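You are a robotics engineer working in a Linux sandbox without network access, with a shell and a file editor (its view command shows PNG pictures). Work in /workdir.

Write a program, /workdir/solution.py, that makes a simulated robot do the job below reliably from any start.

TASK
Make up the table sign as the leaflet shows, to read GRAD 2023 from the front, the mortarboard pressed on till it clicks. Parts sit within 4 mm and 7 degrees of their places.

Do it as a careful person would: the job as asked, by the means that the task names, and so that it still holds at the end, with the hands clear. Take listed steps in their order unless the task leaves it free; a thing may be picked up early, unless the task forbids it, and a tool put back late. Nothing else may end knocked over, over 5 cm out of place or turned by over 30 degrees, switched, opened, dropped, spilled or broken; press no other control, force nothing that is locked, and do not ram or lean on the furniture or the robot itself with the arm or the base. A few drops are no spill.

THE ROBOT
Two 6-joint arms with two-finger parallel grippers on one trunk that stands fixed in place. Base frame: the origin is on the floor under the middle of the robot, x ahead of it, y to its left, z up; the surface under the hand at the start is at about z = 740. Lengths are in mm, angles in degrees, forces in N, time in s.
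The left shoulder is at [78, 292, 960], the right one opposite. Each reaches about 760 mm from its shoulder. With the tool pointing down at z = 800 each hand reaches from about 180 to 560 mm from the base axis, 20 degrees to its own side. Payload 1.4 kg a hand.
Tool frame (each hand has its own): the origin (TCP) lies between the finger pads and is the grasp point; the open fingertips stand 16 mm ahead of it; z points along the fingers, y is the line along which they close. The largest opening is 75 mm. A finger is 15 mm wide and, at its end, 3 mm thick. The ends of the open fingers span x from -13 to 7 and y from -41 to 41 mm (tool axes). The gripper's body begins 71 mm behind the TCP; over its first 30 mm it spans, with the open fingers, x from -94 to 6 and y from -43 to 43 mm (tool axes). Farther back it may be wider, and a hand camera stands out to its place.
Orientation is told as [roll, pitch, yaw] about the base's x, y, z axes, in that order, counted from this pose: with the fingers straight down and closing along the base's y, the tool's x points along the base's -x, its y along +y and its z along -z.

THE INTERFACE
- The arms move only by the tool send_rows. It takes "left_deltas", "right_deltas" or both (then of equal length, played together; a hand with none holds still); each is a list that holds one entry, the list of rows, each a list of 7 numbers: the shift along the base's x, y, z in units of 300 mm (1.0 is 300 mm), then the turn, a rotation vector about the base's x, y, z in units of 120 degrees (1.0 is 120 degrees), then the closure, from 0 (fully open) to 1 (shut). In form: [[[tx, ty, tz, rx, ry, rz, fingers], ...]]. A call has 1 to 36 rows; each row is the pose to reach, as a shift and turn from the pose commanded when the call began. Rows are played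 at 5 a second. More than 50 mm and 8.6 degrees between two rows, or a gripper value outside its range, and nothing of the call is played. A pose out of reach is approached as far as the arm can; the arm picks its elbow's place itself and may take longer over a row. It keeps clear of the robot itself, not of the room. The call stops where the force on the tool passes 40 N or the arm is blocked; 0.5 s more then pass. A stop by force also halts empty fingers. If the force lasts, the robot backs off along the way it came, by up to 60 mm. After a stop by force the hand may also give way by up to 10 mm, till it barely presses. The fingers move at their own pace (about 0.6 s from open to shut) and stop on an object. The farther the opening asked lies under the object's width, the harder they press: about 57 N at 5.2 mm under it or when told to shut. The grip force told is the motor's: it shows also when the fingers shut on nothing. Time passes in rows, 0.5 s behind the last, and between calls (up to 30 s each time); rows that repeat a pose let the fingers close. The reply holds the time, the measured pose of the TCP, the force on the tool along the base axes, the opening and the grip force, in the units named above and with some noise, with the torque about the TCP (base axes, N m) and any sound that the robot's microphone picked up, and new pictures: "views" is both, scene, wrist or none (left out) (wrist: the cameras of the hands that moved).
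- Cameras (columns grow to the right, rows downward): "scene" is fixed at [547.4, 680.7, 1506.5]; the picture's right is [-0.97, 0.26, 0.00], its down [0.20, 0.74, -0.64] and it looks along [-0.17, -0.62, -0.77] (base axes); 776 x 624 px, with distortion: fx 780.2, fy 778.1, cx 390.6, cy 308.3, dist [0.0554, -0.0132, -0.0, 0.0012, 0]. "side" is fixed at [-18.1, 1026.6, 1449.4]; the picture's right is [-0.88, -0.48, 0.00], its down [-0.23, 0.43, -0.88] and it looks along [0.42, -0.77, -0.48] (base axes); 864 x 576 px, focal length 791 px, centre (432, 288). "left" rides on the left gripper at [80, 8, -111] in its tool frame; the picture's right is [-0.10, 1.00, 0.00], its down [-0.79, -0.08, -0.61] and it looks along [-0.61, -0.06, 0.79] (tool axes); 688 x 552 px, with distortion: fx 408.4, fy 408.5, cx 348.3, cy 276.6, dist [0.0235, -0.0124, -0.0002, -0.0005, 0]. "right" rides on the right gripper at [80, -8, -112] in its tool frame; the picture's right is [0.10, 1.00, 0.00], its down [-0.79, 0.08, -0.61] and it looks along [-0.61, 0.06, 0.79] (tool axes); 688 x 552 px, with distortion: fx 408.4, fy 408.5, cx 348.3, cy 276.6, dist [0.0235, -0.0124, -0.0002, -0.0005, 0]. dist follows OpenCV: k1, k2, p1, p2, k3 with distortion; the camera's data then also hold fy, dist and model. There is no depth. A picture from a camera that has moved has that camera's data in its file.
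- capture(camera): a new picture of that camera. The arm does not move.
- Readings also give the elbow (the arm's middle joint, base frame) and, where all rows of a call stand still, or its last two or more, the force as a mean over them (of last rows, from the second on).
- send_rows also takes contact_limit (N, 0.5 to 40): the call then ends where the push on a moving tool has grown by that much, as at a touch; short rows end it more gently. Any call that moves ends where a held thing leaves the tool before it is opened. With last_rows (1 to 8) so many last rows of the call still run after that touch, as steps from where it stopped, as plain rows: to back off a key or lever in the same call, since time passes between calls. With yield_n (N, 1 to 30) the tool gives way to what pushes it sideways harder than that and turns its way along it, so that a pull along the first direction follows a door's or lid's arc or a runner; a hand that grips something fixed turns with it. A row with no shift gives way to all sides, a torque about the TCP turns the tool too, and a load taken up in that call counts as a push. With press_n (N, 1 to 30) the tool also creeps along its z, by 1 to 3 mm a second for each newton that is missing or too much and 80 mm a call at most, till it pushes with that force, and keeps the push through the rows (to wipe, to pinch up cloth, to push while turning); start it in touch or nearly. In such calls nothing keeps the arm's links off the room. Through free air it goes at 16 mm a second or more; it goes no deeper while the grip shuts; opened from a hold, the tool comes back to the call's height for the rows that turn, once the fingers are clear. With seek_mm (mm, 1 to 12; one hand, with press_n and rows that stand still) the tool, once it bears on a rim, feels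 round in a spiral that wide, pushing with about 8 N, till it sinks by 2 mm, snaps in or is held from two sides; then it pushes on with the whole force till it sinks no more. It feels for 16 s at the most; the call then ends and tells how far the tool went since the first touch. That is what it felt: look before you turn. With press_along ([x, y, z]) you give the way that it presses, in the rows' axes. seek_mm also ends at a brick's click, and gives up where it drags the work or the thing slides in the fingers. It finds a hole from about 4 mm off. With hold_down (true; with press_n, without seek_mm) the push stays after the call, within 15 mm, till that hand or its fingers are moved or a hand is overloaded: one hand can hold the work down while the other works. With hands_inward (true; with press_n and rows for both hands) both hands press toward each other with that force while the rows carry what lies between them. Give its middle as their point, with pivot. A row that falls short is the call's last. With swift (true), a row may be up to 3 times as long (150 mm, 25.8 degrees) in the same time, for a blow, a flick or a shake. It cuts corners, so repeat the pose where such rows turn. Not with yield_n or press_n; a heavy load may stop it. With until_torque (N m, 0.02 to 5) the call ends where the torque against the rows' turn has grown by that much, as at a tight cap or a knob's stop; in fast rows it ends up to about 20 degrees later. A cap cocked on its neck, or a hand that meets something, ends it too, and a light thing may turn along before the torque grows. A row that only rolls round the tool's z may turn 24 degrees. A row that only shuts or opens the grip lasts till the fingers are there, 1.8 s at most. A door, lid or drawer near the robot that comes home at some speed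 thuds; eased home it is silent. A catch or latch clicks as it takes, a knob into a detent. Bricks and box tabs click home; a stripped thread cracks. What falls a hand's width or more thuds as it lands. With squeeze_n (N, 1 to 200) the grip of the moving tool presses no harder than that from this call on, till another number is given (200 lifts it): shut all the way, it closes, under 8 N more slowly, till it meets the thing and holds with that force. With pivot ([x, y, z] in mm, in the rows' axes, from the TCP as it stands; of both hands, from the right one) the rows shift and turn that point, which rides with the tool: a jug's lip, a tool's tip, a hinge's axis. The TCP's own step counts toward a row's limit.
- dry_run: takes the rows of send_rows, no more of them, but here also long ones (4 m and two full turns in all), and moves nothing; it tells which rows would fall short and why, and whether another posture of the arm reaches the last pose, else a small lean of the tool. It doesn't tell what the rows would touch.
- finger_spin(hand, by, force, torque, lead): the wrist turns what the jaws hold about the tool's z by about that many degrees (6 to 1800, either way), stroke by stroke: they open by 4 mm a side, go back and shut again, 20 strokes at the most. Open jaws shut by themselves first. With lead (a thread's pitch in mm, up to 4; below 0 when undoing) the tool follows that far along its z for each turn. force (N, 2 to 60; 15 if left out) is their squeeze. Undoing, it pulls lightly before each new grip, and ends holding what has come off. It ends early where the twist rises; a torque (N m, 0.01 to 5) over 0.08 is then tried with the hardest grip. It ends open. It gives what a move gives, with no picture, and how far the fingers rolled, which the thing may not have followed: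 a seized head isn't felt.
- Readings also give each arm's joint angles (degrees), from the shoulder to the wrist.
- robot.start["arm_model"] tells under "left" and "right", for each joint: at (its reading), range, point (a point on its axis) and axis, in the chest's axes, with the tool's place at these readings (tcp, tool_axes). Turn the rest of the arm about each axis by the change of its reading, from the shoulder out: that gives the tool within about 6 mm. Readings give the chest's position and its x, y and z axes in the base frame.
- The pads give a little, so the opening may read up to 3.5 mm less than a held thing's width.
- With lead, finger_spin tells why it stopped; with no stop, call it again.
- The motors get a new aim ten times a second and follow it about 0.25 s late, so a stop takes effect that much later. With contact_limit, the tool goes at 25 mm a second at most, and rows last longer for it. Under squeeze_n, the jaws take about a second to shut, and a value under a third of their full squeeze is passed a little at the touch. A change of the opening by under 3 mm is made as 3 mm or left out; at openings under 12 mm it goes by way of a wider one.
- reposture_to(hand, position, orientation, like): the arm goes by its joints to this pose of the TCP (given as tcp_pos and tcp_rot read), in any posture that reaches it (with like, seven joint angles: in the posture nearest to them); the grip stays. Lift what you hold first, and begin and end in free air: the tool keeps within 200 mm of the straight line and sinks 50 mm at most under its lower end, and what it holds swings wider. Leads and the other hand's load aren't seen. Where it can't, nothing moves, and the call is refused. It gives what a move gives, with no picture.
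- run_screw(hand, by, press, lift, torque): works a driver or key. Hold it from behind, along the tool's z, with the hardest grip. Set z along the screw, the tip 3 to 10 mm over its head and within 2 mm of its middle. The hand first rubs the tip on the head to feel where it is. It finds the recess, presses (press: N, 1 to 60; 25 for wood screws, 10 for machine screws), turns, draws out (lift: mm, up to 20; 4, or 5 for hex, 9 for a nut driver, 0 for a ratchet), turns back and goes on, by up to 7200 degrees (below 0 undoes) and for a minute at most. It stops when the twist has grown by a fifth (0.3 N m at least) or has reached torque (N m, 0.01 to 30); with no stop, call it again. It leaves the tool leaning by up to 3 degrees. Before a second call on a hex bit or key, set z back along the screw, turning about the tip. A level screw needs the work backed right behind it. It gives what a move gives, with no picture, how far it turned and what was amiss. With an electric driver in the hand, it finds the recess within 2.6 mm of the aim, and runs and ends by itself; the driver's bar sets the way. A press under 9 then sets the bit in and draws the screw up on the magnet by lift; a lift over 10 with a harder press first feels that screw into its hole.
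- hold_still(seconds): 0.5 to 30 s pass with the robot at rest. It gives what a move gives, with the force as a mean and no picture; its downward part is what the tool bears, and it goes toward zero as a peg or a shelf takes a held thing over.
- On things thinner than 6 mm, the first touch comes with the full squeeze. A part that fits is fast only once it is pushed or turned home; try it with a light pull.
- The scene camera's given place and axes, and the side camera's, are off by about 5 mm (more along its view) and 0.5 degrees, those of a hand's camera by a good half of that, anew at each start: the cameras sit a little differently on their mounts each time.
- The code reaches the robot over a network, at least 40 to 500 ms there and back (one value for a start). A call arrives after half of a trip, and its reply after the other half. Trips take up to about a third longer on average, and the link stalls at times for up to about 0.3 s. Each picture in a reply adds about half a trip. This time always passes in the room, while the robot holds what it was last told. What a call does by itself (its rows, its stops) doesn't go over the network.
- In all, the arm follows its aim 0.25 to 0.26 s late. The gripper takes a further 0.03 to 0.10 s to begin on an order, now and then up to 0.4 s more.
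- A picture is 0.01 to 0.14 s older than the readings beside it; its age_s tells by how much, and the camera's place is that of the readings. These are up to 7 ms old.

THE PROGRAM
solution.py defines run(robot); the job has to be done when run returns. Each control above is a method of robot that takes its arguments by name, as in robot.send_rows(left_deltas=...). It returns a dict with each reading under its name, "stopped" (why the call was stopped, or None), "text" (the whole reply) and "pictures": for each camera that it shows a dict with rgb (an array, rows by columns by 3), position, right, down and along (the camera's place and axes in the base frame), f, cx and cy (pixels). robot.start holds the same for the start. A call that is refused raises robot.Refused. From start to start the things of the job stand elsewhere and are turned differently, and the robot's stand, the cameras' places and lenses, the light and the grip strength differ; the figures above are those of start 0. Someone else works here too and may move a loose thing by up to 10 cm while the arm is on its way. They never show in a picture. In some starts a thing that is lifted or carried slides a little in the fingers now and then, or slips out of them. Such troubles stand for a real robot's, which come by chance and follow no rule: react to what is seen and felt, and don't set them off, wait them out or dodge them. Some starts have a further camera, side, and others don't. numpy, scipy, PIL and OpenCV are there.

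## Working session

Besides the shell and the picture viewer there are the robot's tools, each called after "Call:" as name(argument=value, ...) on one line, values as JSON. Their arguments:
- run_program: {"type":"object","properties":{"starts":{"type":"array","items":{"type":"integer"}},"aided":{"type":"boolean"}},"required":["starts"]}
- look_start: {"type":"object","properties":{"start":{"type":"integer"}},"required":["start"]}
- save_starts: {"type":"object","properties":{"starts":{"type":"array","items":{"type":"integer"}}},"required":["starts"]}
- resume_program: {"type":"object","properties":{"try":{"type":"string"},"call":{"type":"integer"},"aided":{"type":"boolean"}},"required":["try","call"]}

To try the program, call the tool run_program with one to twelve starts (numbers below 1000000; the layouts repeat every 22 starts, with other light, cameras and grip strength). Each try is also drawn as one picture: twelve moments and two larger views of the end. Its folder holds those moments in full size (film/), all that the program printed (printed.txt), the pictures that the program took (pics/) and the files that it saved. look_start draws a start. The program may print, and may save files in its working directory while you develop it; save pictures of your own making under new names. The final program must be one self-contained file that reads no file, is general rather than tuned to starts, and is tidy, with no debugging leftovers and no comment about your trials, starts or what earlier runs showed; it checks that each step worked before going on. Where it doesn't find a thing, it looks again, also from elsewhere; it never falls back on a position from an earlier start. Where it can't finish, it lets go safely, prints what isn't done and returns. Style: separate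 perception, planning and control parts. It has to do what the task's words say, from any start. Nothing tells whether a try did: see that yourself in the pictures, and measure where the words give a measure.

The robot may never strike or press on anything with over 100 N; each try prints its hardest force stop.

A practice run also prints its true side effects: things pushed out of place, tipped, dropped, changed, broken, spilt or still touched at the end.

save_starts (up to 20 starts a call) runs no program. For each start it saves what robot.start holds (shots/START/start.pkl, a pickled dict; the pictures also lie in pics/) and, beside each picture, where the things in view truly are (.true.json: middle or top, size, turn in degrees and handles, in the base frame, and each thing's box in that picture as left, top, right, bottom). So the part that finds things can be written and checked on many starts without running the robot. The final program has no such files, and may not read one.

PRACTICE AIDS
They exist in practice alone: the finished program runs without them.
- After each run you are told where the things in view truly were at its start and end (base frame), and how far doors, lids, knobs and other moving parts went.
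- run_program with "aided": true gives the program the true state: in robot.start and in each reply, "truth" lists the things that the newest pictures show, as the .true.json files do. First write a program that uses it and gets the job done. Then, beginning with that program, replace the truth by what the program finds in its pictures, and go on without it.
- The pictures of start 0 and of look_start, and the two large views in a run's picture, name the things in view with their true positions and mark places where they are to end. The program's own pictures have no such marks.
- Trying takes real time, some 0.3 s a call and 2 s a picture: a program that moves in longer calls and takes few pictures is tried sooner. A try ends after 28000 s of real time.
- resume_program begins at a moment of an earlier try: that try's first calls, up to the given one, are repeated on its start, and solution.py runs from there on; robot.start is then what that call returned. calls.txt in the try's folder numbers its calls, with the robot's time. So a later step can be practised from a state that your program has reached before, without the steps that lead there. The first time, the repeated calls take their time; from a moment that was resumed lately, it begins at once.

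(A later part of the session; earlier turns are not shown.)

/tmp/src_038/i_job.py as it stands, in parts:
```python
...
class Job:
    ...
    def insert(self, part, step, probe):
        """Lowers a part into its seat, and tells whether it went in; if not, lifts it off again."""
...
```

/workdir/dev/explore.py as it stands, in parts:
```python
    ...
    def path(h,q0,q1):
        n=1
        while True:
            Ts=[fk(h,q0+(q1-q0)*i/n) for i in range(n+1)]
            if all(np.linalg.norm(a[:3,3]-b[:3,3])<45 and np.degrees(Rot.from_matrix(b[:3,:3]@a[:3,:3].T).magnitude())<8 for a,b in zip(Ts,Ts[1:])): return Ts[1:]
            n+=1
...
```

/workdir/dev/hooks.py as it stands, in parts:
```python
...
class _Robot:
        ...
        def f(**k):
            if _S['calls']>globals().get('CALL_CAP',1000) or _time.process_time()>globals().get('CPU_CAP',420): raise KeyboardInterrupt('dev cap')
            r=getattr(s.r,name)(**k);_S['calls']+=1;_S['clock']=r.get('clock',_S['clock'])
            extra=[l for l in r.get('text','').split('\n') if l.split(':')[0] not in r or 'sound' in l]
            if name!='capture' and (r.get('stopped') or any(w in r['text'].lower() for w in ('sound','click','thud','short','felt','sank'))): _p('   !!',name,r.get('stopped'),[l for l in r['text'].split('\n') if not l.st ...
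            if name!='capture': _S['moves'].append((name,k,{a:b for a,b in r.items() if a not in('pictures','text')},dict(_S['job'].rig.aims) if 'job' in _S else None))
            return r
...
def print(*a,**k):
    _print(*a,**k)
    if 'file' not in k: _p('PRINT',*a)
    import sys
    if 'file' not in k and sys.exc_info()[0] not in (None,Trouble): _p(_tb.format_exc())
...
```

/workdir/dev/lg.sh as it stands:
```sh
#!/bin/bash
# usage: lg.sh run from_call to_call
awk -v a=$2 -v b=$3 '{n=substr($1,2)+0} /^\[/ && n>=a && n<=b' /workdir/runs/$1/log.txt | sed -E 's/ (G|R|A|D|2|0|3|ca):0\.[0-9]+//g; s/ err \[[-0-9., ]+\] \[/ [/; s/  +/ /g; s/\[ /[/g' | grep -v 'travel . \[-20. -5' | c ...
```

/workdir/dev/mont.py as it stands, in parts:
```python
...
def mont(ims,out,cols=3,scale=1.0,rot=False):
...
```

```bash
cd /workdir && dev/lg.sh 040_start293 240 290 170; echo ......; dev/lg.sh 040_start293 462 590 170
```

```text
[240 421] pic 93 scene pl:0.84 0.1s
[241 421] pic 94 left 0.1s
[242 421] pic 95 right pl:0.92 0.1s
[242 421] COME_DOWN 2 left x[0, -3, 8]z[0.0, 0.98, 0.17]c-1o58 m29
[243 426] travel l [36. 35. 97. 38. 93. -0.] [385.2 70.4 816. ]
[244 426] pic 96 scene 0.1s
[245 426] pic 97 left 2*:0.87 pl:0.89 2[404.9 59.5 748. ]@-123 0.1s
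[246 429] glide l 36.2 err [0.2 -1. 2.5 -0.2 -0.2 0.3] F [-0.4 -0.4 1.3] w 58.1
[247 429] pic 98 left 2*:0.87 pl:0.86 2[404.9 59.5 748. ]@-123 0.1s
[248 431] glide l 2.9 err [-0.7 -0.4 -1.3 0.1 0.1 -0.3] F [0.6 -0.2 1.3] w 58.1
[249 432] glide l 18.7 err [-0.1 -1. -0.1 -0.1 -0.1 -0.1] F [-1. 0.6 1.1] w 58.1
[250 434] grip l 36.0 35.1 True moved [-0.5 0.6 -0.7 0.2 0.1 0.3]
[251 436] glide l 55.0 err [-0.1 0.2 -2.4 0.3 0.4 -0.2] F [-0.8 0.2 -1.2] w 34.8
[252 436] pic 99 left pl:0.91 | MISS 2held[0. 0. 0. 0. 0. 0.] 0.2s
[252 436] HAND_OVER 2 y[-4, 0, 48]z[-0.5, -0.0, -0.87]c-1o30 m43
[253 440] travel l [16. 22. 145. -44. 70. -32.] [445.4 148.1 818. ]
[254 440] pic 100 left pl:0.69 | MISS 2held[0. 0. 0. 0. 0. 0.] 0.2s
[256 448] travel r [29. 46. 84. 6. 46. 18.] [459.5 70.3 875.1]
[257 448] pic 101 right | MISS 2held[0. 0. 0. 0. 0. 0.] 0.1s
[257 448] WATCH_FACE right 2
[258 454] travel r [43. 9. 109. 33. 90. 81.] [332.4 11.4 955.4]
[259 454] pic 102 right pl:0.75 | MISS 2held[0. 0. 0. 0. 0. 0.] 0.2s
[259 454] PRINT Trouble: the 2 isn't where it should be
[259 454] HAND_OVER 2 y[-4, 0, 48]z[-0.5, -0.0, -0.87]c-1o30 m43
[261 461] travel l [16. 22. 145. -44. 70. -32.] [448.5 149. 822.7]
[262 461] pic 103 left pl:0.71 | MISS 2held[0. 0. 0. 0. 0. 0.] 0.3s
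[264 469] travel r [29. 46. 84. 6. 46. 18.] [463.4 68.5 878.5]
[265 469] pic 104 right | MISS 2held[0. 0. 0. 0. 0. 0.] 0.1s
[265 469] WATCH_FACE right 2
[266 476] travel r [43. 10. 110. 15. 87. 77.] [363.4 55.8 986.3]
[267 476] pic 105 right pl:0.83 | MISS 2held[0. 0. 0. 0. 0. 0.] 0.2s
[267 476] PRINT Trouble: the 2 isn't where it should be
[267 476] HAND_OVER 2 y[-4, 0, 48]z[-0.5, -0.0, -0.87]c-1o30 m47
[269 484] travel l [10. 15. 134. -23. 66. -56.] [489.1 189. 876. ]
[270 484] pic 106 left pl:0.85 | MISS 2held[0. 0. 0. 0. 0. 0.] 0.2s
[272 491] travel r [31. 44. 94. -27. 51. 33.] [484.8 98.6 913.8]
[273 491] pic 107 right | MISS 2held[0. 0. 0. 0. 0. 0.] 0.1s
[273 491] WATCH_FACE right 2
[274 496] travel r [43. 16. 100. 19. 89. 78.] [392.8 74.3 999.8]
[275 496] pic 108 right pl:0.76 | MISS 2held[0. 0. 0. 0. 0. 0.] 0.2s
[275 496] PRINT Trouble: the 2 isn't where it should be
[275 496] LAY_DOWN 2 4
[277 508] travel l [6. 48. 74. 56. 103. 73.] [509.3 245.9 816.5]
[278 510] glide l 55.4 err [-4.3 -10. 11.5 -1.5 0.8 -0.7] F [-1. -2.5 5.4] w 34.8
[279 511] glide l 15.9 err [-0.2 -4.6 6.1 0. -0.2 -0.5] F [-3.4 -0.2 5.7] w 34.8
[280 513] glide l 7.6 err [0. -4.4 6.3 -0.4 -0.1 -0.3] F [-2.3 -0.5 6. ] w 34.8
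[281 514] glide l 7.6 err [0. -3.3 6.1 -0.3 -0.1 -0.5] F [-1.2 -1.1 6. ] w 34.8
[282 516] glide l 6.9 err [0.4 -3.2 6.4 -0.3 -0.2 -0.3] F [-0.6 -0.5 6.2] w 34.8
[282 516] PRINT Trouble: the left hand is held up
[285 520] glide l 55.0 err [-1.3 -0. -2. 0.1 0.4 0.1] F [-0.5 0.6 -1.7] w 57.7
[286 520] pic 109 left 2*:0.87 2[521.1 268.6 748. ]@-20 0.1s
[286 520] START_AFRESH
[287 524] SURVEY
[288 524] pic 110 scene ('NEW', ['plinth', 'G', 'R', 'A', 'D', '2', '3', 'cap']) 4.1s
[289 524] pic 111 left ('NEW', ['0']) 0.9s
[290 524] confirm 2 True
[290 524] confirm 3 True
[290 524] pic 112 right pl:0.89 1.1s
[290 524] GLANCE left 
......
[462 838] pic 180 left 3*:0.62 3held[-1.3 -0.2 -1.6 0.2 0. 0.2] 0.1s
[463 838] pic 181 right | MISS 3held[-1.3 -0.2 -1.6 0.2 0. 0.2] 0.1s
[464 840] glide l 19.9 err [-0.1 2.5 -2.5 -0.1 0.3 0.4] F [3.5 2. -0.2] w 30.3
[465 842] glide l 3.5 err [-0.6 -1.2 -0.8 -0. -0.1 -0. ] F [2.8 0.1 -0.8] w 30.3
[466 842] pic 182 left | MISS 3held[-1.3 -0.2 -1.6 0.2 0. 0.2] 0.1s
[467 844] glide l 26.5 err [1.2 -0. 1.1 0.2 -0.1 -0. ] F [3. 2.2 -1. ] w 30.3
[468 845] grip l 16.0 15.5 True moved [-0.3 -0.3 0.7 -0. 0. -0.1]
[470 849] glide r 50.0 err [-2. 4.4 1.8 0.3 -0.4 0.4] F [0.9 1.6 -2.4] w 58.1
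[471 849] pic 183 right 3*:0.81 3held[-0.4 -0.2 0.5 -0.3 -0. 0.2] 0.1s
[472 849] pic 184 left 3*:0.66 3held[0.1 0.3 0.7 -0.1 0.3 0.2] 0.1s
[472 849] SEAT 3 7
[474 861] !! send_rows stopped in row 16 (left hand): the held thing left the tool; the commanded pose is now the measured one ['stopped in row 16 (left hand): the held t
[474 861] PRINT Trouble: the 3 slipped from the left hand
[474 861] SURVEY
[477 867] pic 185 scene pl:0.82 ('NEW', ['3']) 0.5s
[478 867] pic 186 left 0.0s
[479 867] pic 187 right pl:0.86 0.1s
[479 867] COME_DOWN 3 left y[-3, 0, 48]z[-0.34, -0.0, -0.94]c-1o38 m14
[480 874] travel l [31. 57. 49. 81. 74. -112.] [468.6 54.5 851.4]
[481 874] pic 188 scene pl:0.88 0.1s
[482 874] pic 189 left 3*:0.73 pl:0.90 3[469.5 51.1 772.4]@41 0.1s
[482 874] confirm 3 False
[482 874] PRINT Trouble: the 3 isn't where it was
[482 874] SURVEY
[484 880] pic 190 scene pl:0.82 ('NEW', ['3']) 0.5s
[485 880] pic 191 left 0.0s
[486 880] pic 192 right pl:0.96 0.1s
[486 880] COME_DOWN 3 left y[-3, 0, 48]z[-0.34, -0.0, -0.94]c-1o38 m12
[487 887] travel l [31. 57. 49. 82. 74. -113.] [468.1 51.7 850.4]
[488 887] pic 193 scene pl:0.89 0.1s
[489 887] pic 194 left 3*:0.67 pl:0.89 3[469.4 51.1 772.4]@41 0.1s
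[489 887] confirm 3 False
[489 887] PRINT Trouble: the 3 isn't where it was
[489 887] START_AFRESH
[490 894] SURVEY
[491 894] pic 195 scene ('NEW', ['plinth', 'G', 'R', 'A', 'D', '2', '0', '2', '3', 'cap']) 2.4s
[492 894] pic 196 left 0.1s
[493 894] pic 197 right pl:0.93 0.2s
[493 894] GLANCE left plinth
[494 903] travel l [60. 36. 73. 51. 111. -92.] [396.9 -84.1 951.4]
[495 903] pic 198 left pl:0.73 0.3s
[496 903] pic 199 scene pl:0.78 0.1s
[497 910] COME_DOWN 3 left y[-4, 0, 48]z[-0.5, -0.0, -0.87]c-1o38 m25
[498 914] travel l [37. 46. 69. 58. 122. 75.] [466.1 50.8 852.2]
[499 914] pic 200 scene 0.1s
[500 914] pic 201 left 3*:0.80 3[467.6 49.7 772.5]@-139 0.1s
[500 914] confirm 3 False
[500 914] PRINT Trouble: the 3 isn't where it was
[500 914] SURVEY
[502 920] pic 202 scene pl:0.81 ('NEW', ['3']) 0.5s
[503 920] pic 203 left 0.1s
[504 920] pic 204 right pl:0.93 0.1s
[504 920] COME_DOWN 3 left y[-3, 0, 48]z[-0.34, -0.0, -0.94]c-1o38 m20
[505 927] travel l [31. 56. 50. 81. 74. -112.] [470.3 51. 853.6]
[506 927] pic 205 scene pl:0.86 0.1s
[507 927] pic 206 left 3*:0.69 pl:0.90 3[467.8 49.8 772.4]@41 0.1s
[507 927] confirm 3 False
[507 927] PRINT Trouble: the 3 isn't where it was
[507 927] SURVEY
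[509 933] pic 207 scene pl:0.83 ('NEW', ['3']) 0.5s
[510 933] pic 208 left 0.0s
[511 933] pic 209 right pl:0.94 0.1s
[511 933] COME_DOWN 3 left y[-3, 0, 48]z[-0.34, -0.0, -0.94]c-1o38 m10
[512 940] travel l [30. 56. 50. 81. 74. -113.] [466.2 52.4 850.4]
[513 940] pic 210 scene pl:0.86 0.1s
[514 940] pic 211 left 3*:0.78 pl:0.91 3[467.8 49.8 772.4]@41 0.1s
[514 940] confirm 3 False
[514 940] PRINT Trouble: the 3 isn't where it was
[514 940] START_AFRESH
[515 947] SURVEY
[516 947] pic 212 scene ('NEW', ['plinth', 'G', 'R', 'A', 'D', '2', '0', '2', '3', 'cap']) 2.0s
[517 947] pic 213 left 0.1s
[518 947] pic 214 right pl:0.91 0.2s
[518 947] GLANCE left plinth
[519 954] travel l [36. 21. 100. 28. 78. 89.] [385.9 -38.2 939.5]
[520 954] pic 215 left pl:0.83 0.3s
[521 954] pic 216 scene 0.1s
[522 960] COME_DOWN 3 left y[-4, 0, 48]z[-0.5, -0.0, -0.87]c-1o38 m34
[523 964] travel l [38. 46. 69. 58. 122. 74.] [469.2 51.5 851.6]
[524 964] pic 217 scene 0.1s
[525 964] pic 218 left 3*:0.83 3[467.2 50.3 772.5]@-139 0.0s
[525 964] confirm 3 False
[525 964] PRINT Trouble: the 3 isn't where it was
[525 964] SURVEY
[527 970] pic 219 scene pl:0.83 ('NEW', ['3']) 0.5s
[528 970] pic 220 left 0.0s
[529 970] pic 221 right pl:0.86 0.1s
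[529 970] COME_DOWN 3 left y[-3, 0, 48]z[-0.34, -0.0, -0.94]c-1o38 m9
[530 977] travel l [31. 57. 49. 82. 74. -113.] [466.4 52.8 851.9]
[531 977] pic 222 scene pl:0.86 0.1s
[532 977] pic 223 left 3*:0.67 pl:0.90 3[467.1 50.4 772.4]@41 0.1s
[532 977] confirm 3 False
[532 977] PRINT Trouble: the 3 isn't where it was
[532 977] SURVEY
[534 983] pic 224 scene pl:0.82 ('NEW', ['3']) 0.5s
[535 983] pic 225 left 0.0s
[536 983] pic 226 right pl:0.92 0.1s
[536 983] COME_DOWN 3 left y[-3, 0, 48]z[-0.34, -0.0, -0.94]c-1o38 m14
[537 990] travel l [30. 57. 49. 82. 74. -113.] [468.9 51.9 852.7]
[538 990] pic 227 scene pl:0.89 0.1s
[539 990] pic 228 left 3*:0.66 pl:0.90 3[467.3 50.4 772.4]@41 0.1s
[539 990] confirm 3 False
[539 990] PRINT Trouble: the 3 isn't where it was
[539 990] START_AFRESH
[540 997] SURVEY
[541 997] pic 229 scene ('NEW', ['plinth', 'G', 'R', 'A', 'D', '2', '0', '2', '3', 'cap']) 2.0s
[542 997] pic 230 left 0.1s
[543 997] pic 231 right pl:0.91 0.2s
[543 997] GLANCE left plinth
[544 1006] travel l [57. 34. 78. 37. 111. -83.] [424.3 -84.1 952. ]
[545 1006] pic 232 left pl:0.76 0.5s
[546 1006] pic 233 scene pl:0.78 0.1s
[547 1012] COME_DOWN 3 left y[-3, 0, 48]z[-0.34, -0.0, -0.94]c-1o38 m3
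[548 1018] travel l [30. 55. 51. 81. 74. -112.] [465.7 52.4 853.9]
[549 1018] pic 234 scene pl:0.77 0.1s
[550 1018] pic 235 left 3*:0.80 pl:0.89 3[467.8 49.5 772.4]@42 0.1s
[550 1018] confirm 3 False
[550 1018] PRINT Trouble: the 3 isn't where it was
[550 1018] SURVEY
[552 1025] pic 236 scene pl:0.82 ('NEW', ['3']) 0.5s
[553 1025] pic 237 left 0.1s
[554 1025] pic 238 right pl:0.93 0.1s
[554 1025] COME_DOWN 3 left y[-3, 0, 48]z[-0.34, -0.0, -0.94]c-1o38 m10
[555 1032] travel l [30. 56. 49. 81. 74. -113.] [466.9 51.4 850.5]
[556 1032] pic 239 scene pl:0.84 0.1s
[557 1032] pic 240 left 3*:0.68 pl:0.90 3[467.5 49.9 772.4]@41 0.1s
[557 1032] confirm 3 False
[557 1032] PRINT Trouble: the 3 isn't where it was
[557 1032] SURVEY
[559 1038] pic 241 scene pl:0.82 ('NEW', ['3']) 0.5s
[560 1038] pic 242 left 0.0s
[561 1038] pic 243 right pl:0.93 0.1s
[561 1038] COME_DOWN 3 right y[-3, 0, 48]z[-0.34, -0.0, -0.94]c-1o38 m19
[563 1046] travel r [40. 61. 41. 60. 89. 2.] [471.5 50.5 854.1]
[564 1046] pic 244 scene pl:0.81 0.1s
[565 1046] pic 245 right 3*:0.84 3[467.9 50.2 772.5]@-139 0.1s
[565 1046] confirm 3 False
[565 1046] PRINT Trouble: the 3 isn't where it was
[565 1046] START_AFRESH
[566 1052] SURVEY
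[567 1052] pic 246 scene ('NEW', ['plinth', 'G', 'R', 'A', 'D', '2', '0', '2', '3', 'cap']) 2.0s
[568 1052] pic 247 left 0.1s
[569 1052] pic 248 right pl:0.91 0.2s
[569 1052] GLANCE left plinth
[570 1059] travel l [27. 29. 95. 38. 61. 87.] [402.1 -11. 923.1]
[571 1059] pic 249 left pl:0.81 0.4s
[572 1059] pic 250 scene 0.1s
[573 1064] COME_DOWN 3 left y[-4, 0, 48]z[-0.5, -0.0, -0.87]c-1o38 m32
[574 1069] travel l [38. 46. 69. 57. 122. 74.] [469.9 49.3 852.4]
[575 1069] pic 251 scene 0.1s
[576 1069] pic 252 left 3*:0.88 3[468.3 49.9 772.3]@-139 0.0s
[577 1072] glide l 38.2 err [1.1 -1.1 3.1 -0.3 -0.6 0. ] F [-0.3 0.4 1. ] w 38.1
[578 1072] pic 253 left 3*:0.72 3[468.3 49.9 772.3]@-139 0.0s
[579 1073] glide l 3.8 err [-1.7 0.3 -3.3 0.4 0.5 0.2] F [-1.9 1.6 -0.2] w 38.1
[580 1075] glide l 3.7 err [-0. -1.3 -1.8 -0.1 0.1 -0.3] F [2. -3.1 0. ] w 38.1
[581 1076] glide l 18.2 err [0.7 -1.4 2.9 -0.4 -0.3 0.1] F [-0.1 0. 1.4] w 38.1
[582 1078] glide l 3.3 err [-1.3 0.3 -2.8 0.2 0.2 0.1] F [-1.9 1.4 0. ] w 38.1
[583 1079] glide l 3.1 err [0.6 0.3 -1.7 0.1 -0. 0.1] F [-0.5 -2. -1. ] w 38.1
[584 1081] grip l 16.0 15.5 True moved [0.5 -0.3 0.9 -0. -0. 0. ]
[585 1083] glide l 55.0 err [-1.5 1.8 -1. 0.2 0.1 0. ] F [1.2 -0.1 -1.3] w 15.5
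[586 1083] pic 254 left 3*:0.72 3held[0.1 0.4 0.2 0.3 0. 0.4] 0.1s
[586 1083] SEAT 3 7
[587 1087] travel l [52. 45. 73. 38. 113. 37.] [406.3 -81.3 848.3]
[588 1087] pic 255 left pl*:0.84 3*:0.68 3seat[-2. 0.1 45.4 -0.4 0.2 0.5] 0.1s
[588 1087] WATCH_FACE right 3
[589 1087] pic 256 scene pl*:0.78 3*:0.60 3seat[-1.8 0.2 45.5 -0.5 0.2 0.5] 0.1s
[590 1087] pic 257 left pl*:0.84 3*:0.76 3seat[-1.9 0.1 45.4 -0.6 0.2 0.7] 0.1s
[590 1087] INSERT 3 7 
```

```bash
cd /workdir && ls runs/040_start293 | head -20; ls runs/040_start293/*.jpg | head -3; cat dev/hooks.py; cat dev/mont.py
```

```text
calls.txt
film
film.png
log.txt
moves.pkl
o001_scene.jpg
o002_left.jpg
o003_right.jpg
o004_scene.jpg
o005_left.jpg
o006_right.jpg
o007_left.jpg
o008_scene.jpg
o009_scene.jpg
o010_right.jpg
o011_right.jpg
o012_right.jpg
o013_right.jpg
o014_scene.jpg
o015_left.jpg
runs/040_start293/o001_scene.jpg
runs/040_start293/o002_left.jpg
runs/040_start293/o003_right.jpg


# ---- DEV HOOKS
import time as _time, pickle as _pickle, traceback as _tb
np.set_printoptions(precision=1,suppress=True,linewidth=250)
_KIND={'sign plinth':'plinth','mortarboard':'cap','g-shaped letter':'G','r-shaped letter':'R','a-shaped letter':'A','d-shaped letter':'D','two-shaped numeral':'2','zero-shaped numeral':'0','three-shaped numeral':'3'}
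_S={'n':0,'pic':0,'clock':0,'moves':[],'calls':0}
_log=open('log.txt','w')
def _p(*a): print(f"[{_S['calls']} {_S['clock']:.0f}]",*a,file=_log,flush=True)
def _draw(world,pic,scale=1.25,gamma=0.7):
    im=(255*(pic.rgb[...,::-1]/255.)**gamma).astype(np.uint8)
    im=cv2.resize(im,None,fx=scale,fy=scale,interpolation=cv2.INTER_CUBIC)
    back=inverse(world.cameras[pic.camera].pose)
    for t in world.things:
        if not t.known: continue
        T=back@t.pose;o=visible_outline(pic,t.shape,T,world._screens(pic,[t]))
        if len(o.points)==0: continue
        px,n,_=project_outline(pic,o,T);off,w=nearest_edges(pic,px,n,1.5)
        for p,ok in zip(px[::2],((w>0)&(abs(off)<0.8))[::2]): cv2.circle(im,tuple(np.round(((p+0.5)*scale-0.5)*16).astype(int)),10,(0,255,0) if ok else (0,0,255),-1,cv2.LINE_AA,4)
    return im[::-1,::-1] if pic.camera in HANDS else im
def _wrap(cls,name,post=None,pre=None):
    f=getattr(cls,name)
    def g(self,*a,**k):
        c=pre(self,*a,**k) if pre else None
        r=f(self,*a,**k)
        if post: post(self,r,c,*a,**k)
        return r
    setattr(cls,name,g)
def _rel(w,t):
    if not t.known: return '?'
    if t is w.plinth or t.parent is None: return f"{t.middle}@{heading(t.pose[:,0]):.0f}"
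    T=inverse(w.plinth.pose)@t.pose if w.plinth.known else t.pose
    s=min((s for k,s in SEATS if k==t.kind),key=lambda s:apart(s,T)[0]);d=difference(T,s)
    return f"seat{d}" if np.linalg.norm(d[:3])<70 else f"held{difference(t.local,_S.get('l0',t.local))}"
def _obs(w,r,c,pic,first=()):
    _S['pic']+=1
    lost=[t.kind for t in w.things if c[0][t] and not t.known];new=[t.kind for t in w.things if not c[0][t] and t.known]
    _p('   pic',_S['pic'],pic.camera,' '.join(f"{t.kind[:2]}{'*' if t in first else ''}:{s:.2f}" for t,s in r.items()),'| MISS' if any(t not in r for t in first) else '',('LOST',lost) if lost else '',('NEW',new) if new else '',' '.join(t.kind+_rel(w,t) for t in first if t is not w.plinth or len(first)==1),f"{_time.process_time()-c[1]:.1f}s")
    if DRAW: cv2.imwrite(f"o{_S['pic']:03d}_{pic.camera}.jpg",_draw(w,pic),[1,80])
_wrap(World,'observe',_obs,lambda w,*a,**k:({t:t.known for t in w.things},_time.process_time()))
_wrap(Arm,'take',lambda a,r,c,reply:setattr(a,'force',np.array(reply[a.hand+'_force'])))
_wrap(World,'attach',lambda w,r,c,part,*a:_S.update(l0=part.local))
_wrap(World,'confirm',lambda w,r,c,pic,t:_p('   confirm',t.kind,r))
def _gl(rig,r,c,hand,T,*a,**k):
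    arm=rig.arms[hand];_p('   glide',hand[0],f"{apart(c,T)[0]:.1f} err",difference(arm.pose,T),'F',arm.force,'w',arm.opening)
_wrap(Rig,'glide',_gl,lambda rig,hand,*a,**k:rig.arms[hand].pose)
_wrap(Rig,'travel',lambda rig,r,c,hand,q,*a:_p('   travel',hand[0],q.round(),'err',(rig.arms[hand].q-q).round(2).tolist(),rig.arms[hand].pose[:3,3]))
_wrap(Rig,'grip',lambda rig,r,c,hand,w:_p('   grip',hand[0],w,rig.arms[hand].opening,r,'moved',difference(rig.arms[hand].pose,c)),lambda rig,hand,w:rig.arms[hand].pose)
_wrap(Rig,'press',lambda rig,r,c,hand,*a,**k:_p('   press',hand[0],a,k,'moved',difference(rig.arms[hand].pose,c),'F',rig.arms[hand].force),lambda rig,hand,*a,**k:rig.arms[hand].pose)
_wrap(Rig,'wiggle',lambda rig,r,c,hand,*a,**k:_p('   wiggle',hand[0],'moved',difference(rig.arms[hand].pose,c),'F',rig.arms[hand].force),lambda rig,hand,*a,**k:rig.arms[hand].pose)
def _gname(g):
    L=g.local;p=apply(L,9*Z)
    return f"{'xyz'[np.argmax(abs(L[:3,1]))]}{p.round().astype(int).tolist()}z{L[:3,2].round(2).tolist()}c{np.sign(L[2,0]):+.0f}o{g.opening:.0f}"
def _nm(x):
    if isinstance(x,Thing): return x.kind
    if isinstance(x,Reach): return f"{x.hand} {_gname(x.grasp)} m{x.merit:.0f}"
    if isinstance(x,Handover): return f"{_gname(x.grasp)} m{x.merit:.0f}"
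    if isinstance(x,Pull): return f'{x.way} {_nm(x.reach)}'
    if isinstance(x,Slide): return f"goal {x.goal[:2,3]}@{heading(x.goal[:,0]):.0f} clear {x.in_the_way} {x.reach and _nm(x.reach)}"
    return str(x) if isinstance(x,(int,str)) else ''
for _n in JOBSTEPS:
    if hasattr(Job,_n): _wrap(Job,_n,None,lambda job,*a,_n=_n,**k:_p(_n.upper(),*map(_nm,a)))
_wrap(Planner,'slide',lambda pl,r,c,*a,**k:_p('SLIDE',r and _nm(r)))
_wrap(Planner,'pull',lambda pl,r,c,*a,**k:_p('PULLPLAN',r and _nm(r)))
_wrap(World,'find_leaflet',lambda w,r,c,*a:_p('leaflet',w.leaflet.known and (w.leaflet.pose[:2,3],heading(w.leaflet.pose[:,0]))))
class _Robot:
    def __init__(s,robot): s.r=robot;s.start=robot.start;s.Refused=robot.Refused
    def __getattr__(s,name):
        def f(**k):
            if _S['calls']>globals().get('CALL_CAP',1000) or _time.process_time()>globals().get('CPU_CAP',420): raise KeyboardInterrupt('dev cap')
            r=getattr(s.r,name)(**k);_S['calls']+=1;_S['clock']=r.get('clock',_S['clock'])
            extra=[l for l in r.get('text','').split('\n') if l.split(':')[0] not in r or 'sound' in l]
            if name!='capture' and (r.get('stopped') or any(w in r['text'].lower() for w in ('sound','click','thud','short','felt','sank'))): _p('   !!',name,r.get('stopped'),[l for l in r['text'].split('\n') if not l.startswith(('left','right','chest','clock'))][:6])
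            if name!='capture': _S['moves'].append((name,k,{a:b for a,b in r.items() if a not in('pictures','text')},dict(_S['job'].rig.aims) if 'job' in _S else None))
            return r
        return f
_print=print
def print(*a,**k):
    _print(*a,**k)
    if 'file' not in k: _p('PRINT',*a)
    import sys
    if 'file' not in k and sys.exc_info()[0] not in (None,Trouble): _p(_tb.format_exc())
def _begin(job):
    _S.update(job=job)
_wrap(Job,'run',None,_begin)
_run=run
def run(robot):
    t0=_time.process_time()
    try: _run(_Robot(robot))
    except BaseException: _print(_tb.format_exc()[-600:]);_p(_tb.format_exc())
    _print(f"calls {_S['calls']} pics {_S['pic']} clock {_S['clock']:.0f} cpu {_time.process_time()-t0:.0f}")
    _pickle.dump(_S['moves'],open('moves.pkl','wb'))
def _owners(job):
    w=job.world;return list(w.arms.values())+w.things+[w.leaflet]+list(w.cameras.values())
def _snap(job,name):
    o=_owners(job);r=job.rig
    st=[{k:(o.index(v) if k=='parent' and v is not None else v) for k,v in x.__dict__.items() if k!='shape'} for x in o]
    _pickle.dump((st,job.world.filter.covariance,{k:getattr(r,k) for k in('aims','aim_is_exact','openings','widths','clicked')},job.grasp and tuple(job.grasp),list(job.world.cameras),_S['pic']),open(f"s{_S['calls']:04d}.pkl",'wb'))
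for _n in ('advance','hand_over','seat','insert','pick','lay_down'): _wrap(Job,_n,None,lambda job,*a,_n=_n,**k:_snap(job,_n))
if globals().get('SNAP'):
    import base64 as _b64,zlib as _z
    _init=Job.__init__
    def _restore(job,robot):
        st,cov,rig,grasp,cams,npic=_pickle.loads(_z.decompress(_b64.b64decode(SNAP)))
        robot.start=dict(robot.start,pictures={c:robot.r.capture(camera=c)['pictures'][c] for c in cams})
        global CAMERAS;keep=CAMERAS;CAMERAS=cams
        _init(job,robot);o=_owners(job);CAMERAS=keep
        for x,d in zip(o,st): x.__dict__.update({k:(o[v] if k=='parent' and v is not None else v) for k,v in d.items()})
        for t in job.world.things: t.witnesses=set(t.witnesses)
        job.world.filter.covariance=cov;job.rig.__dict__.update(rig);job.grasp=grasp and Grasp(*grasp);_S.update(pic=npic,calls=SNAP_CALL+len(cams),job=job)
        for t,d in zip(o,st):
            if isinstance(t,Thing) and t.in_hand and 'hold' not in d: t.hold=job.grasp.local
        job.start=dict(robot.start);job.world.find_leaflet=lambda *a:None
    Job.__init__=_restore
if globals().get('EXPERIMENT'): exec(EXPERIMENT)
import sys,cv2,numpy as np
def mont(ims,out,cols=3,scale=1.0,rot=False):
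    ims=[cv2.imread(f) if isinstance(f,str) else f for f in ims]
    if rot: ims=[i[::-1,::-1] for i in ims]
    h=max(i.shape[0] for i in ims);w=max(i.shape[1] for i in ims)
    ims=[np.pad(i,((0,h-i.shape[0]),(0,w-i.shape[1]),(0,0))) for i in ims]
    while len(ims)%cols: ims.append(np.zeros_like(ims[0]))
    m=np.vstack([np.hstack(ims[i:i+cols]) for i in range(0,len(ims),cols)])
    if scale!=1: m=cv2.resize(m,None,fx=scale,fy=scale,interpolation=cv2.INTER_AREA if scale<1 else cv2.INTER_CUBIC)
    cv2.imwrite(out,m)
if __name__=='__main__':
    mont(sys.argv[5:],sys.argv[1],int(sys.argv[2]),float(sys.argv[3]),sys.argv[4]=='r')
```

```bash
cd /workdir/runs/040_start293 && python3 ../../dev/mont.py /tmp/m.png 3 0.62 n o098_left.jpg o099_left.jpg o100_left.jpg o101_right.jpg o102_right.jpg o105_right.jpg && python3 ../../dev/mont.py /tmp/m2.png 3 0.62 n o185_scene.jpg o189_left.jpg o201_left.jpg o218_left.jpg o245_right.jpg o252_left.jpg
```

```text
(no output)
```

View /tmp/m.png

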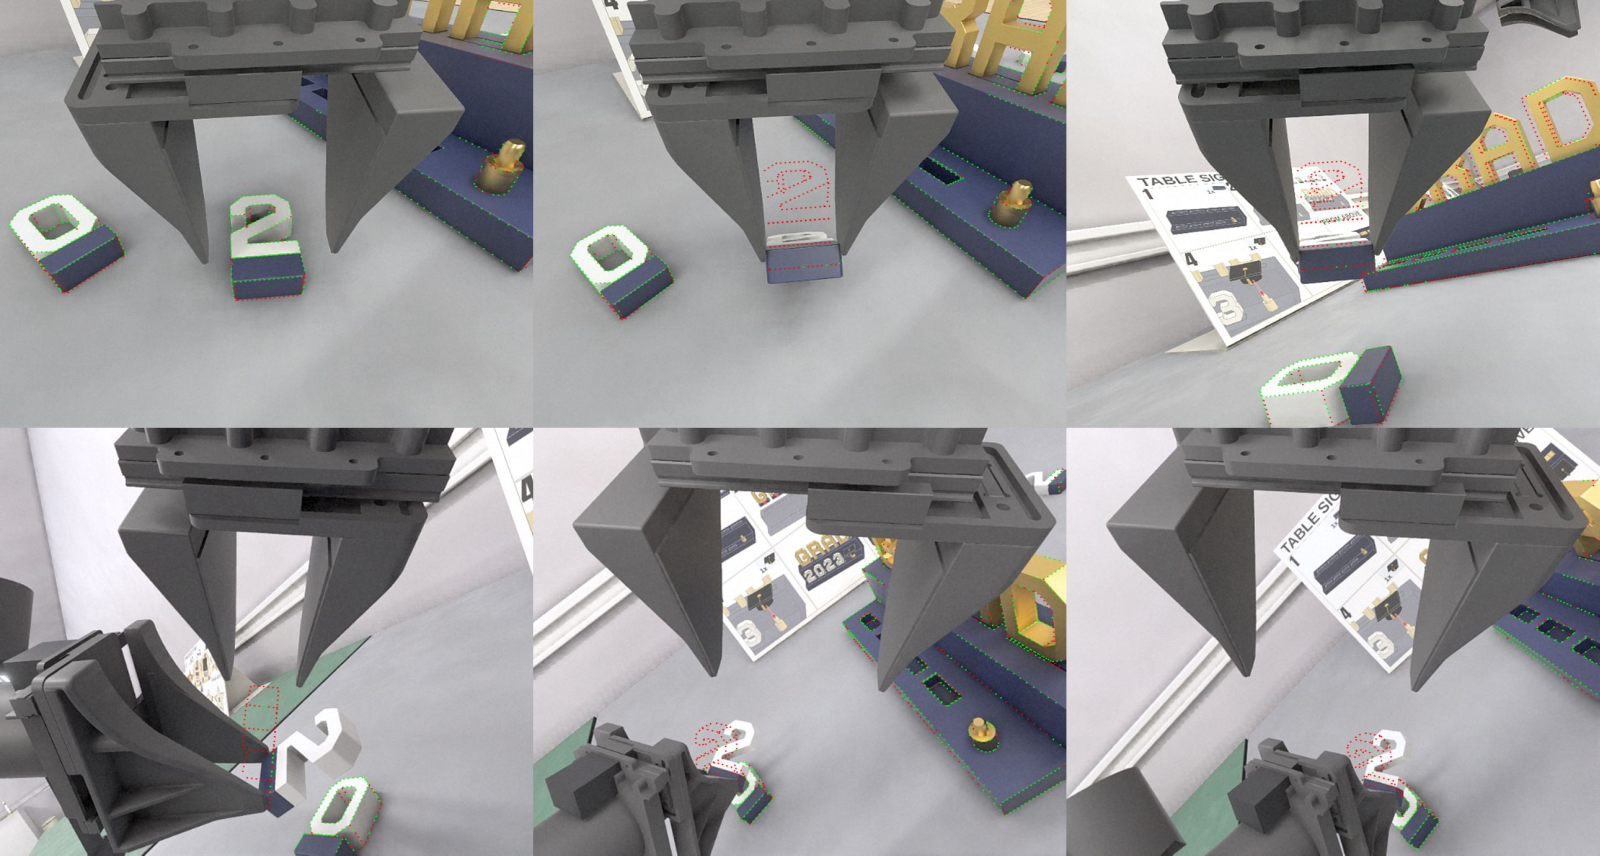

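View /tmp/m2.png

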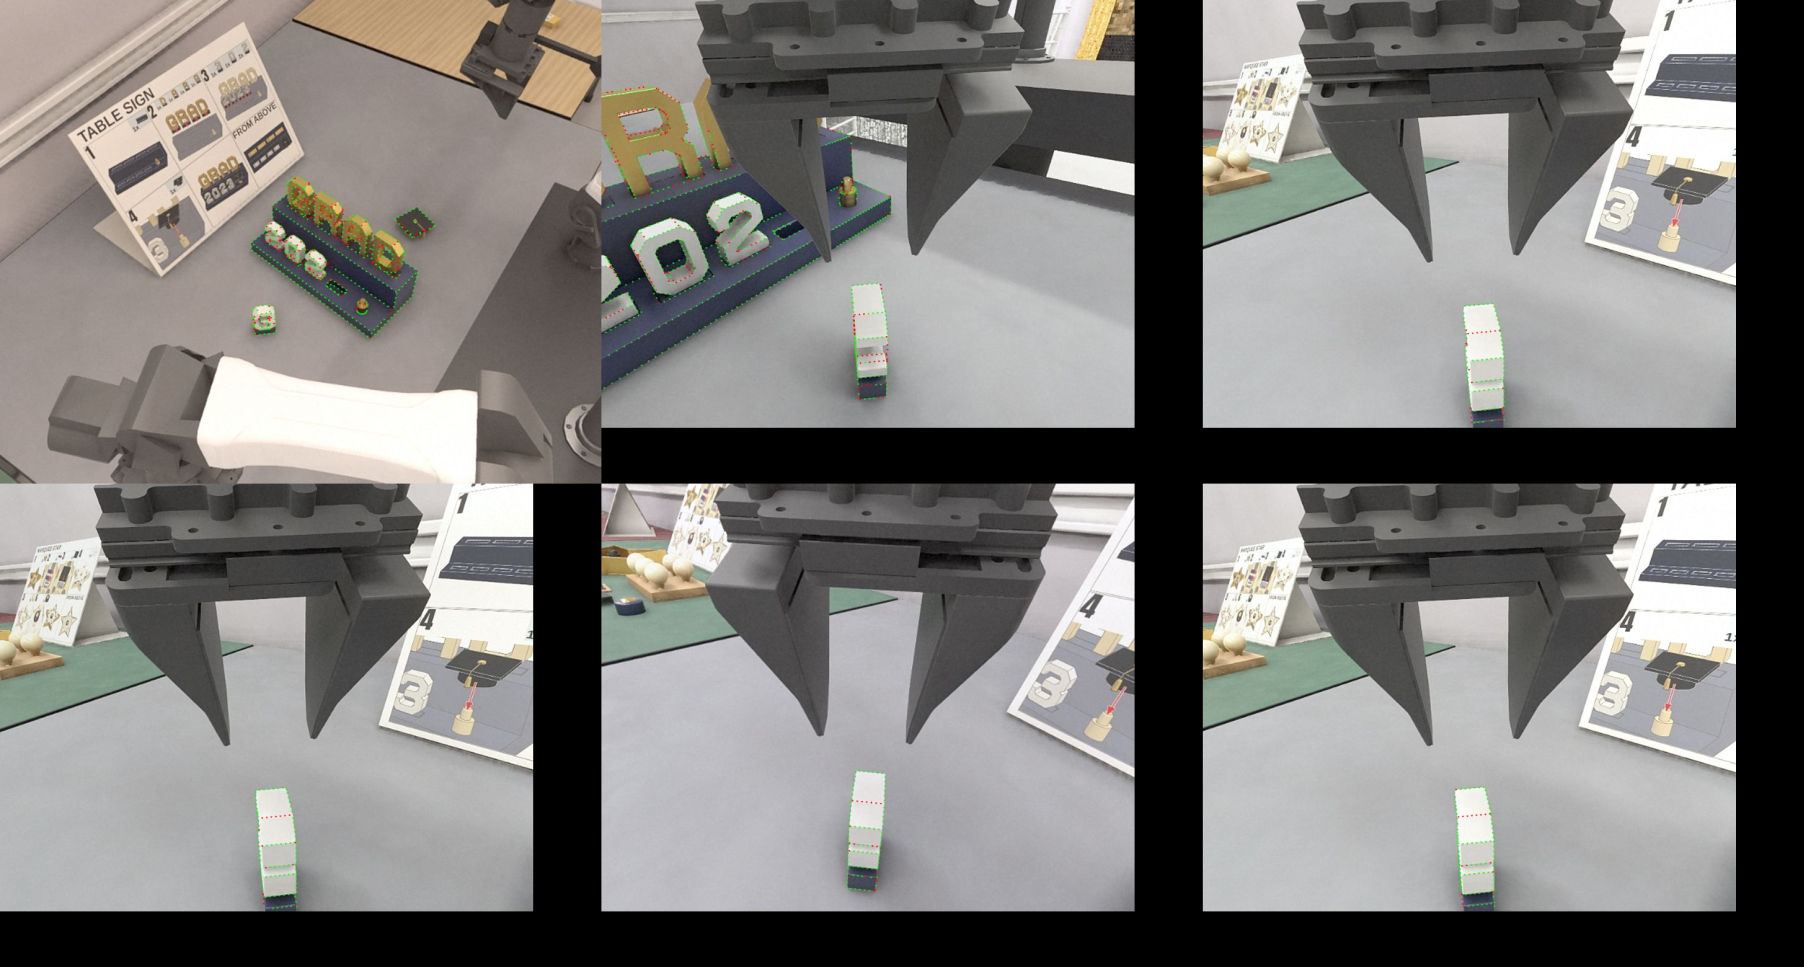

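```bash
cd /workdir/runs/039_start296 && python3 - <<'E'
import glob,cv2,sys
sys.path.insert(0,'/workdir/dev')
from mont import mont
caps=[(int(l.split()[0]),float(l.split()[1])) for l in open('calls.txt') if 'capture' in l]
fs=sorted((f for f in glob.glob('pics/*.png') if '/000_' not in f),key=lambda f:int(f.split('/')[-1].split('_')[0]))
print(len(caps),len(fs))
sel=[(c,f) for c,f in zip(caps,fs) if 150<c[1]<600]
print([(c[0],f[5:-4]) for c,f in sel])
sc=[cv2.imread(f)[200:480,130:420] for c,f in sel if 'scene' in f]
mont(sc,'/tmp/m.png',7,0.85)
le=[cv2.imread(f)[::-1,::-1] for c,f in sel if 'left' in f and 170<c[1]<300]
mont(le[:12],'/tmp/m2.png',4,0.62)
E
```

```text
275 275
[(74, '093_right'), (77, '097_scene'), (78, '098_left'), (79, '099_right'), (81, '101_scene'), (82, '102_left'), (84, '104_scene'), (85, '105_left'), (86, '106_right'), (88, '108_scene'), (89, '109_left'), (91, '111_left'), (97, '118_left'), (99, '121_scene'), (100, '122_left'), (101, '123_right'), (103, '125_scene'), (104, '126_left'), (106, '128_left'), (112, '135_left'), (114, '138_scene'), (115, '139_left'), (116, '140_right'), (118, '142_left'), (119, '143_scene'), (122, '146_scene'), (123, '147_left'), (125, '149_left'), (131, '156_left'), (133, '158_scene'), (134, '159_left'), (135, '160_right'), (137, '162_scene'), (138, '163_left'), (140, '165_left'), (146, '172_left'), (148, '174_scene'), (149, '175_left'), (150, '176_right'), (152, '178_scene'), (153, '179_left'), (155, '181_left'), (161, '188_left'), (163, '190_scene'), (164, '191_left'), (165, '192_right'), (167, '194_left'), (168, '195_scene'), (171, '198_scene'), (172, '199_left'), (174, '201_left'), (180, '207_left'), (182, '210_scene'), (183, '211_left'), (184, '212_right'), (186, '214_scene'), (187, '215_left'), (189, '217_left'),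 (198, '227_left'), (200, '229_scene'), (201, '230_left'), (202, '231_right'), (204, '233_scene'), (205, '234_left'), (207, '236_left'), (215, '244_left'), (217, '247_scene'), (218, '248_left'), (219, '249_right'), (221, '251_left'), (222, '252_scene'), (225, '255_scene'), (226, '256_left'), (228, '258_left'), (234, '264_left'), (236, '266_scene'), (237, '267_left'), (238, '268_right'), (240, '270_scene'), (241, '271_left'), (243, '273_left'), (253, '283_left')]
```

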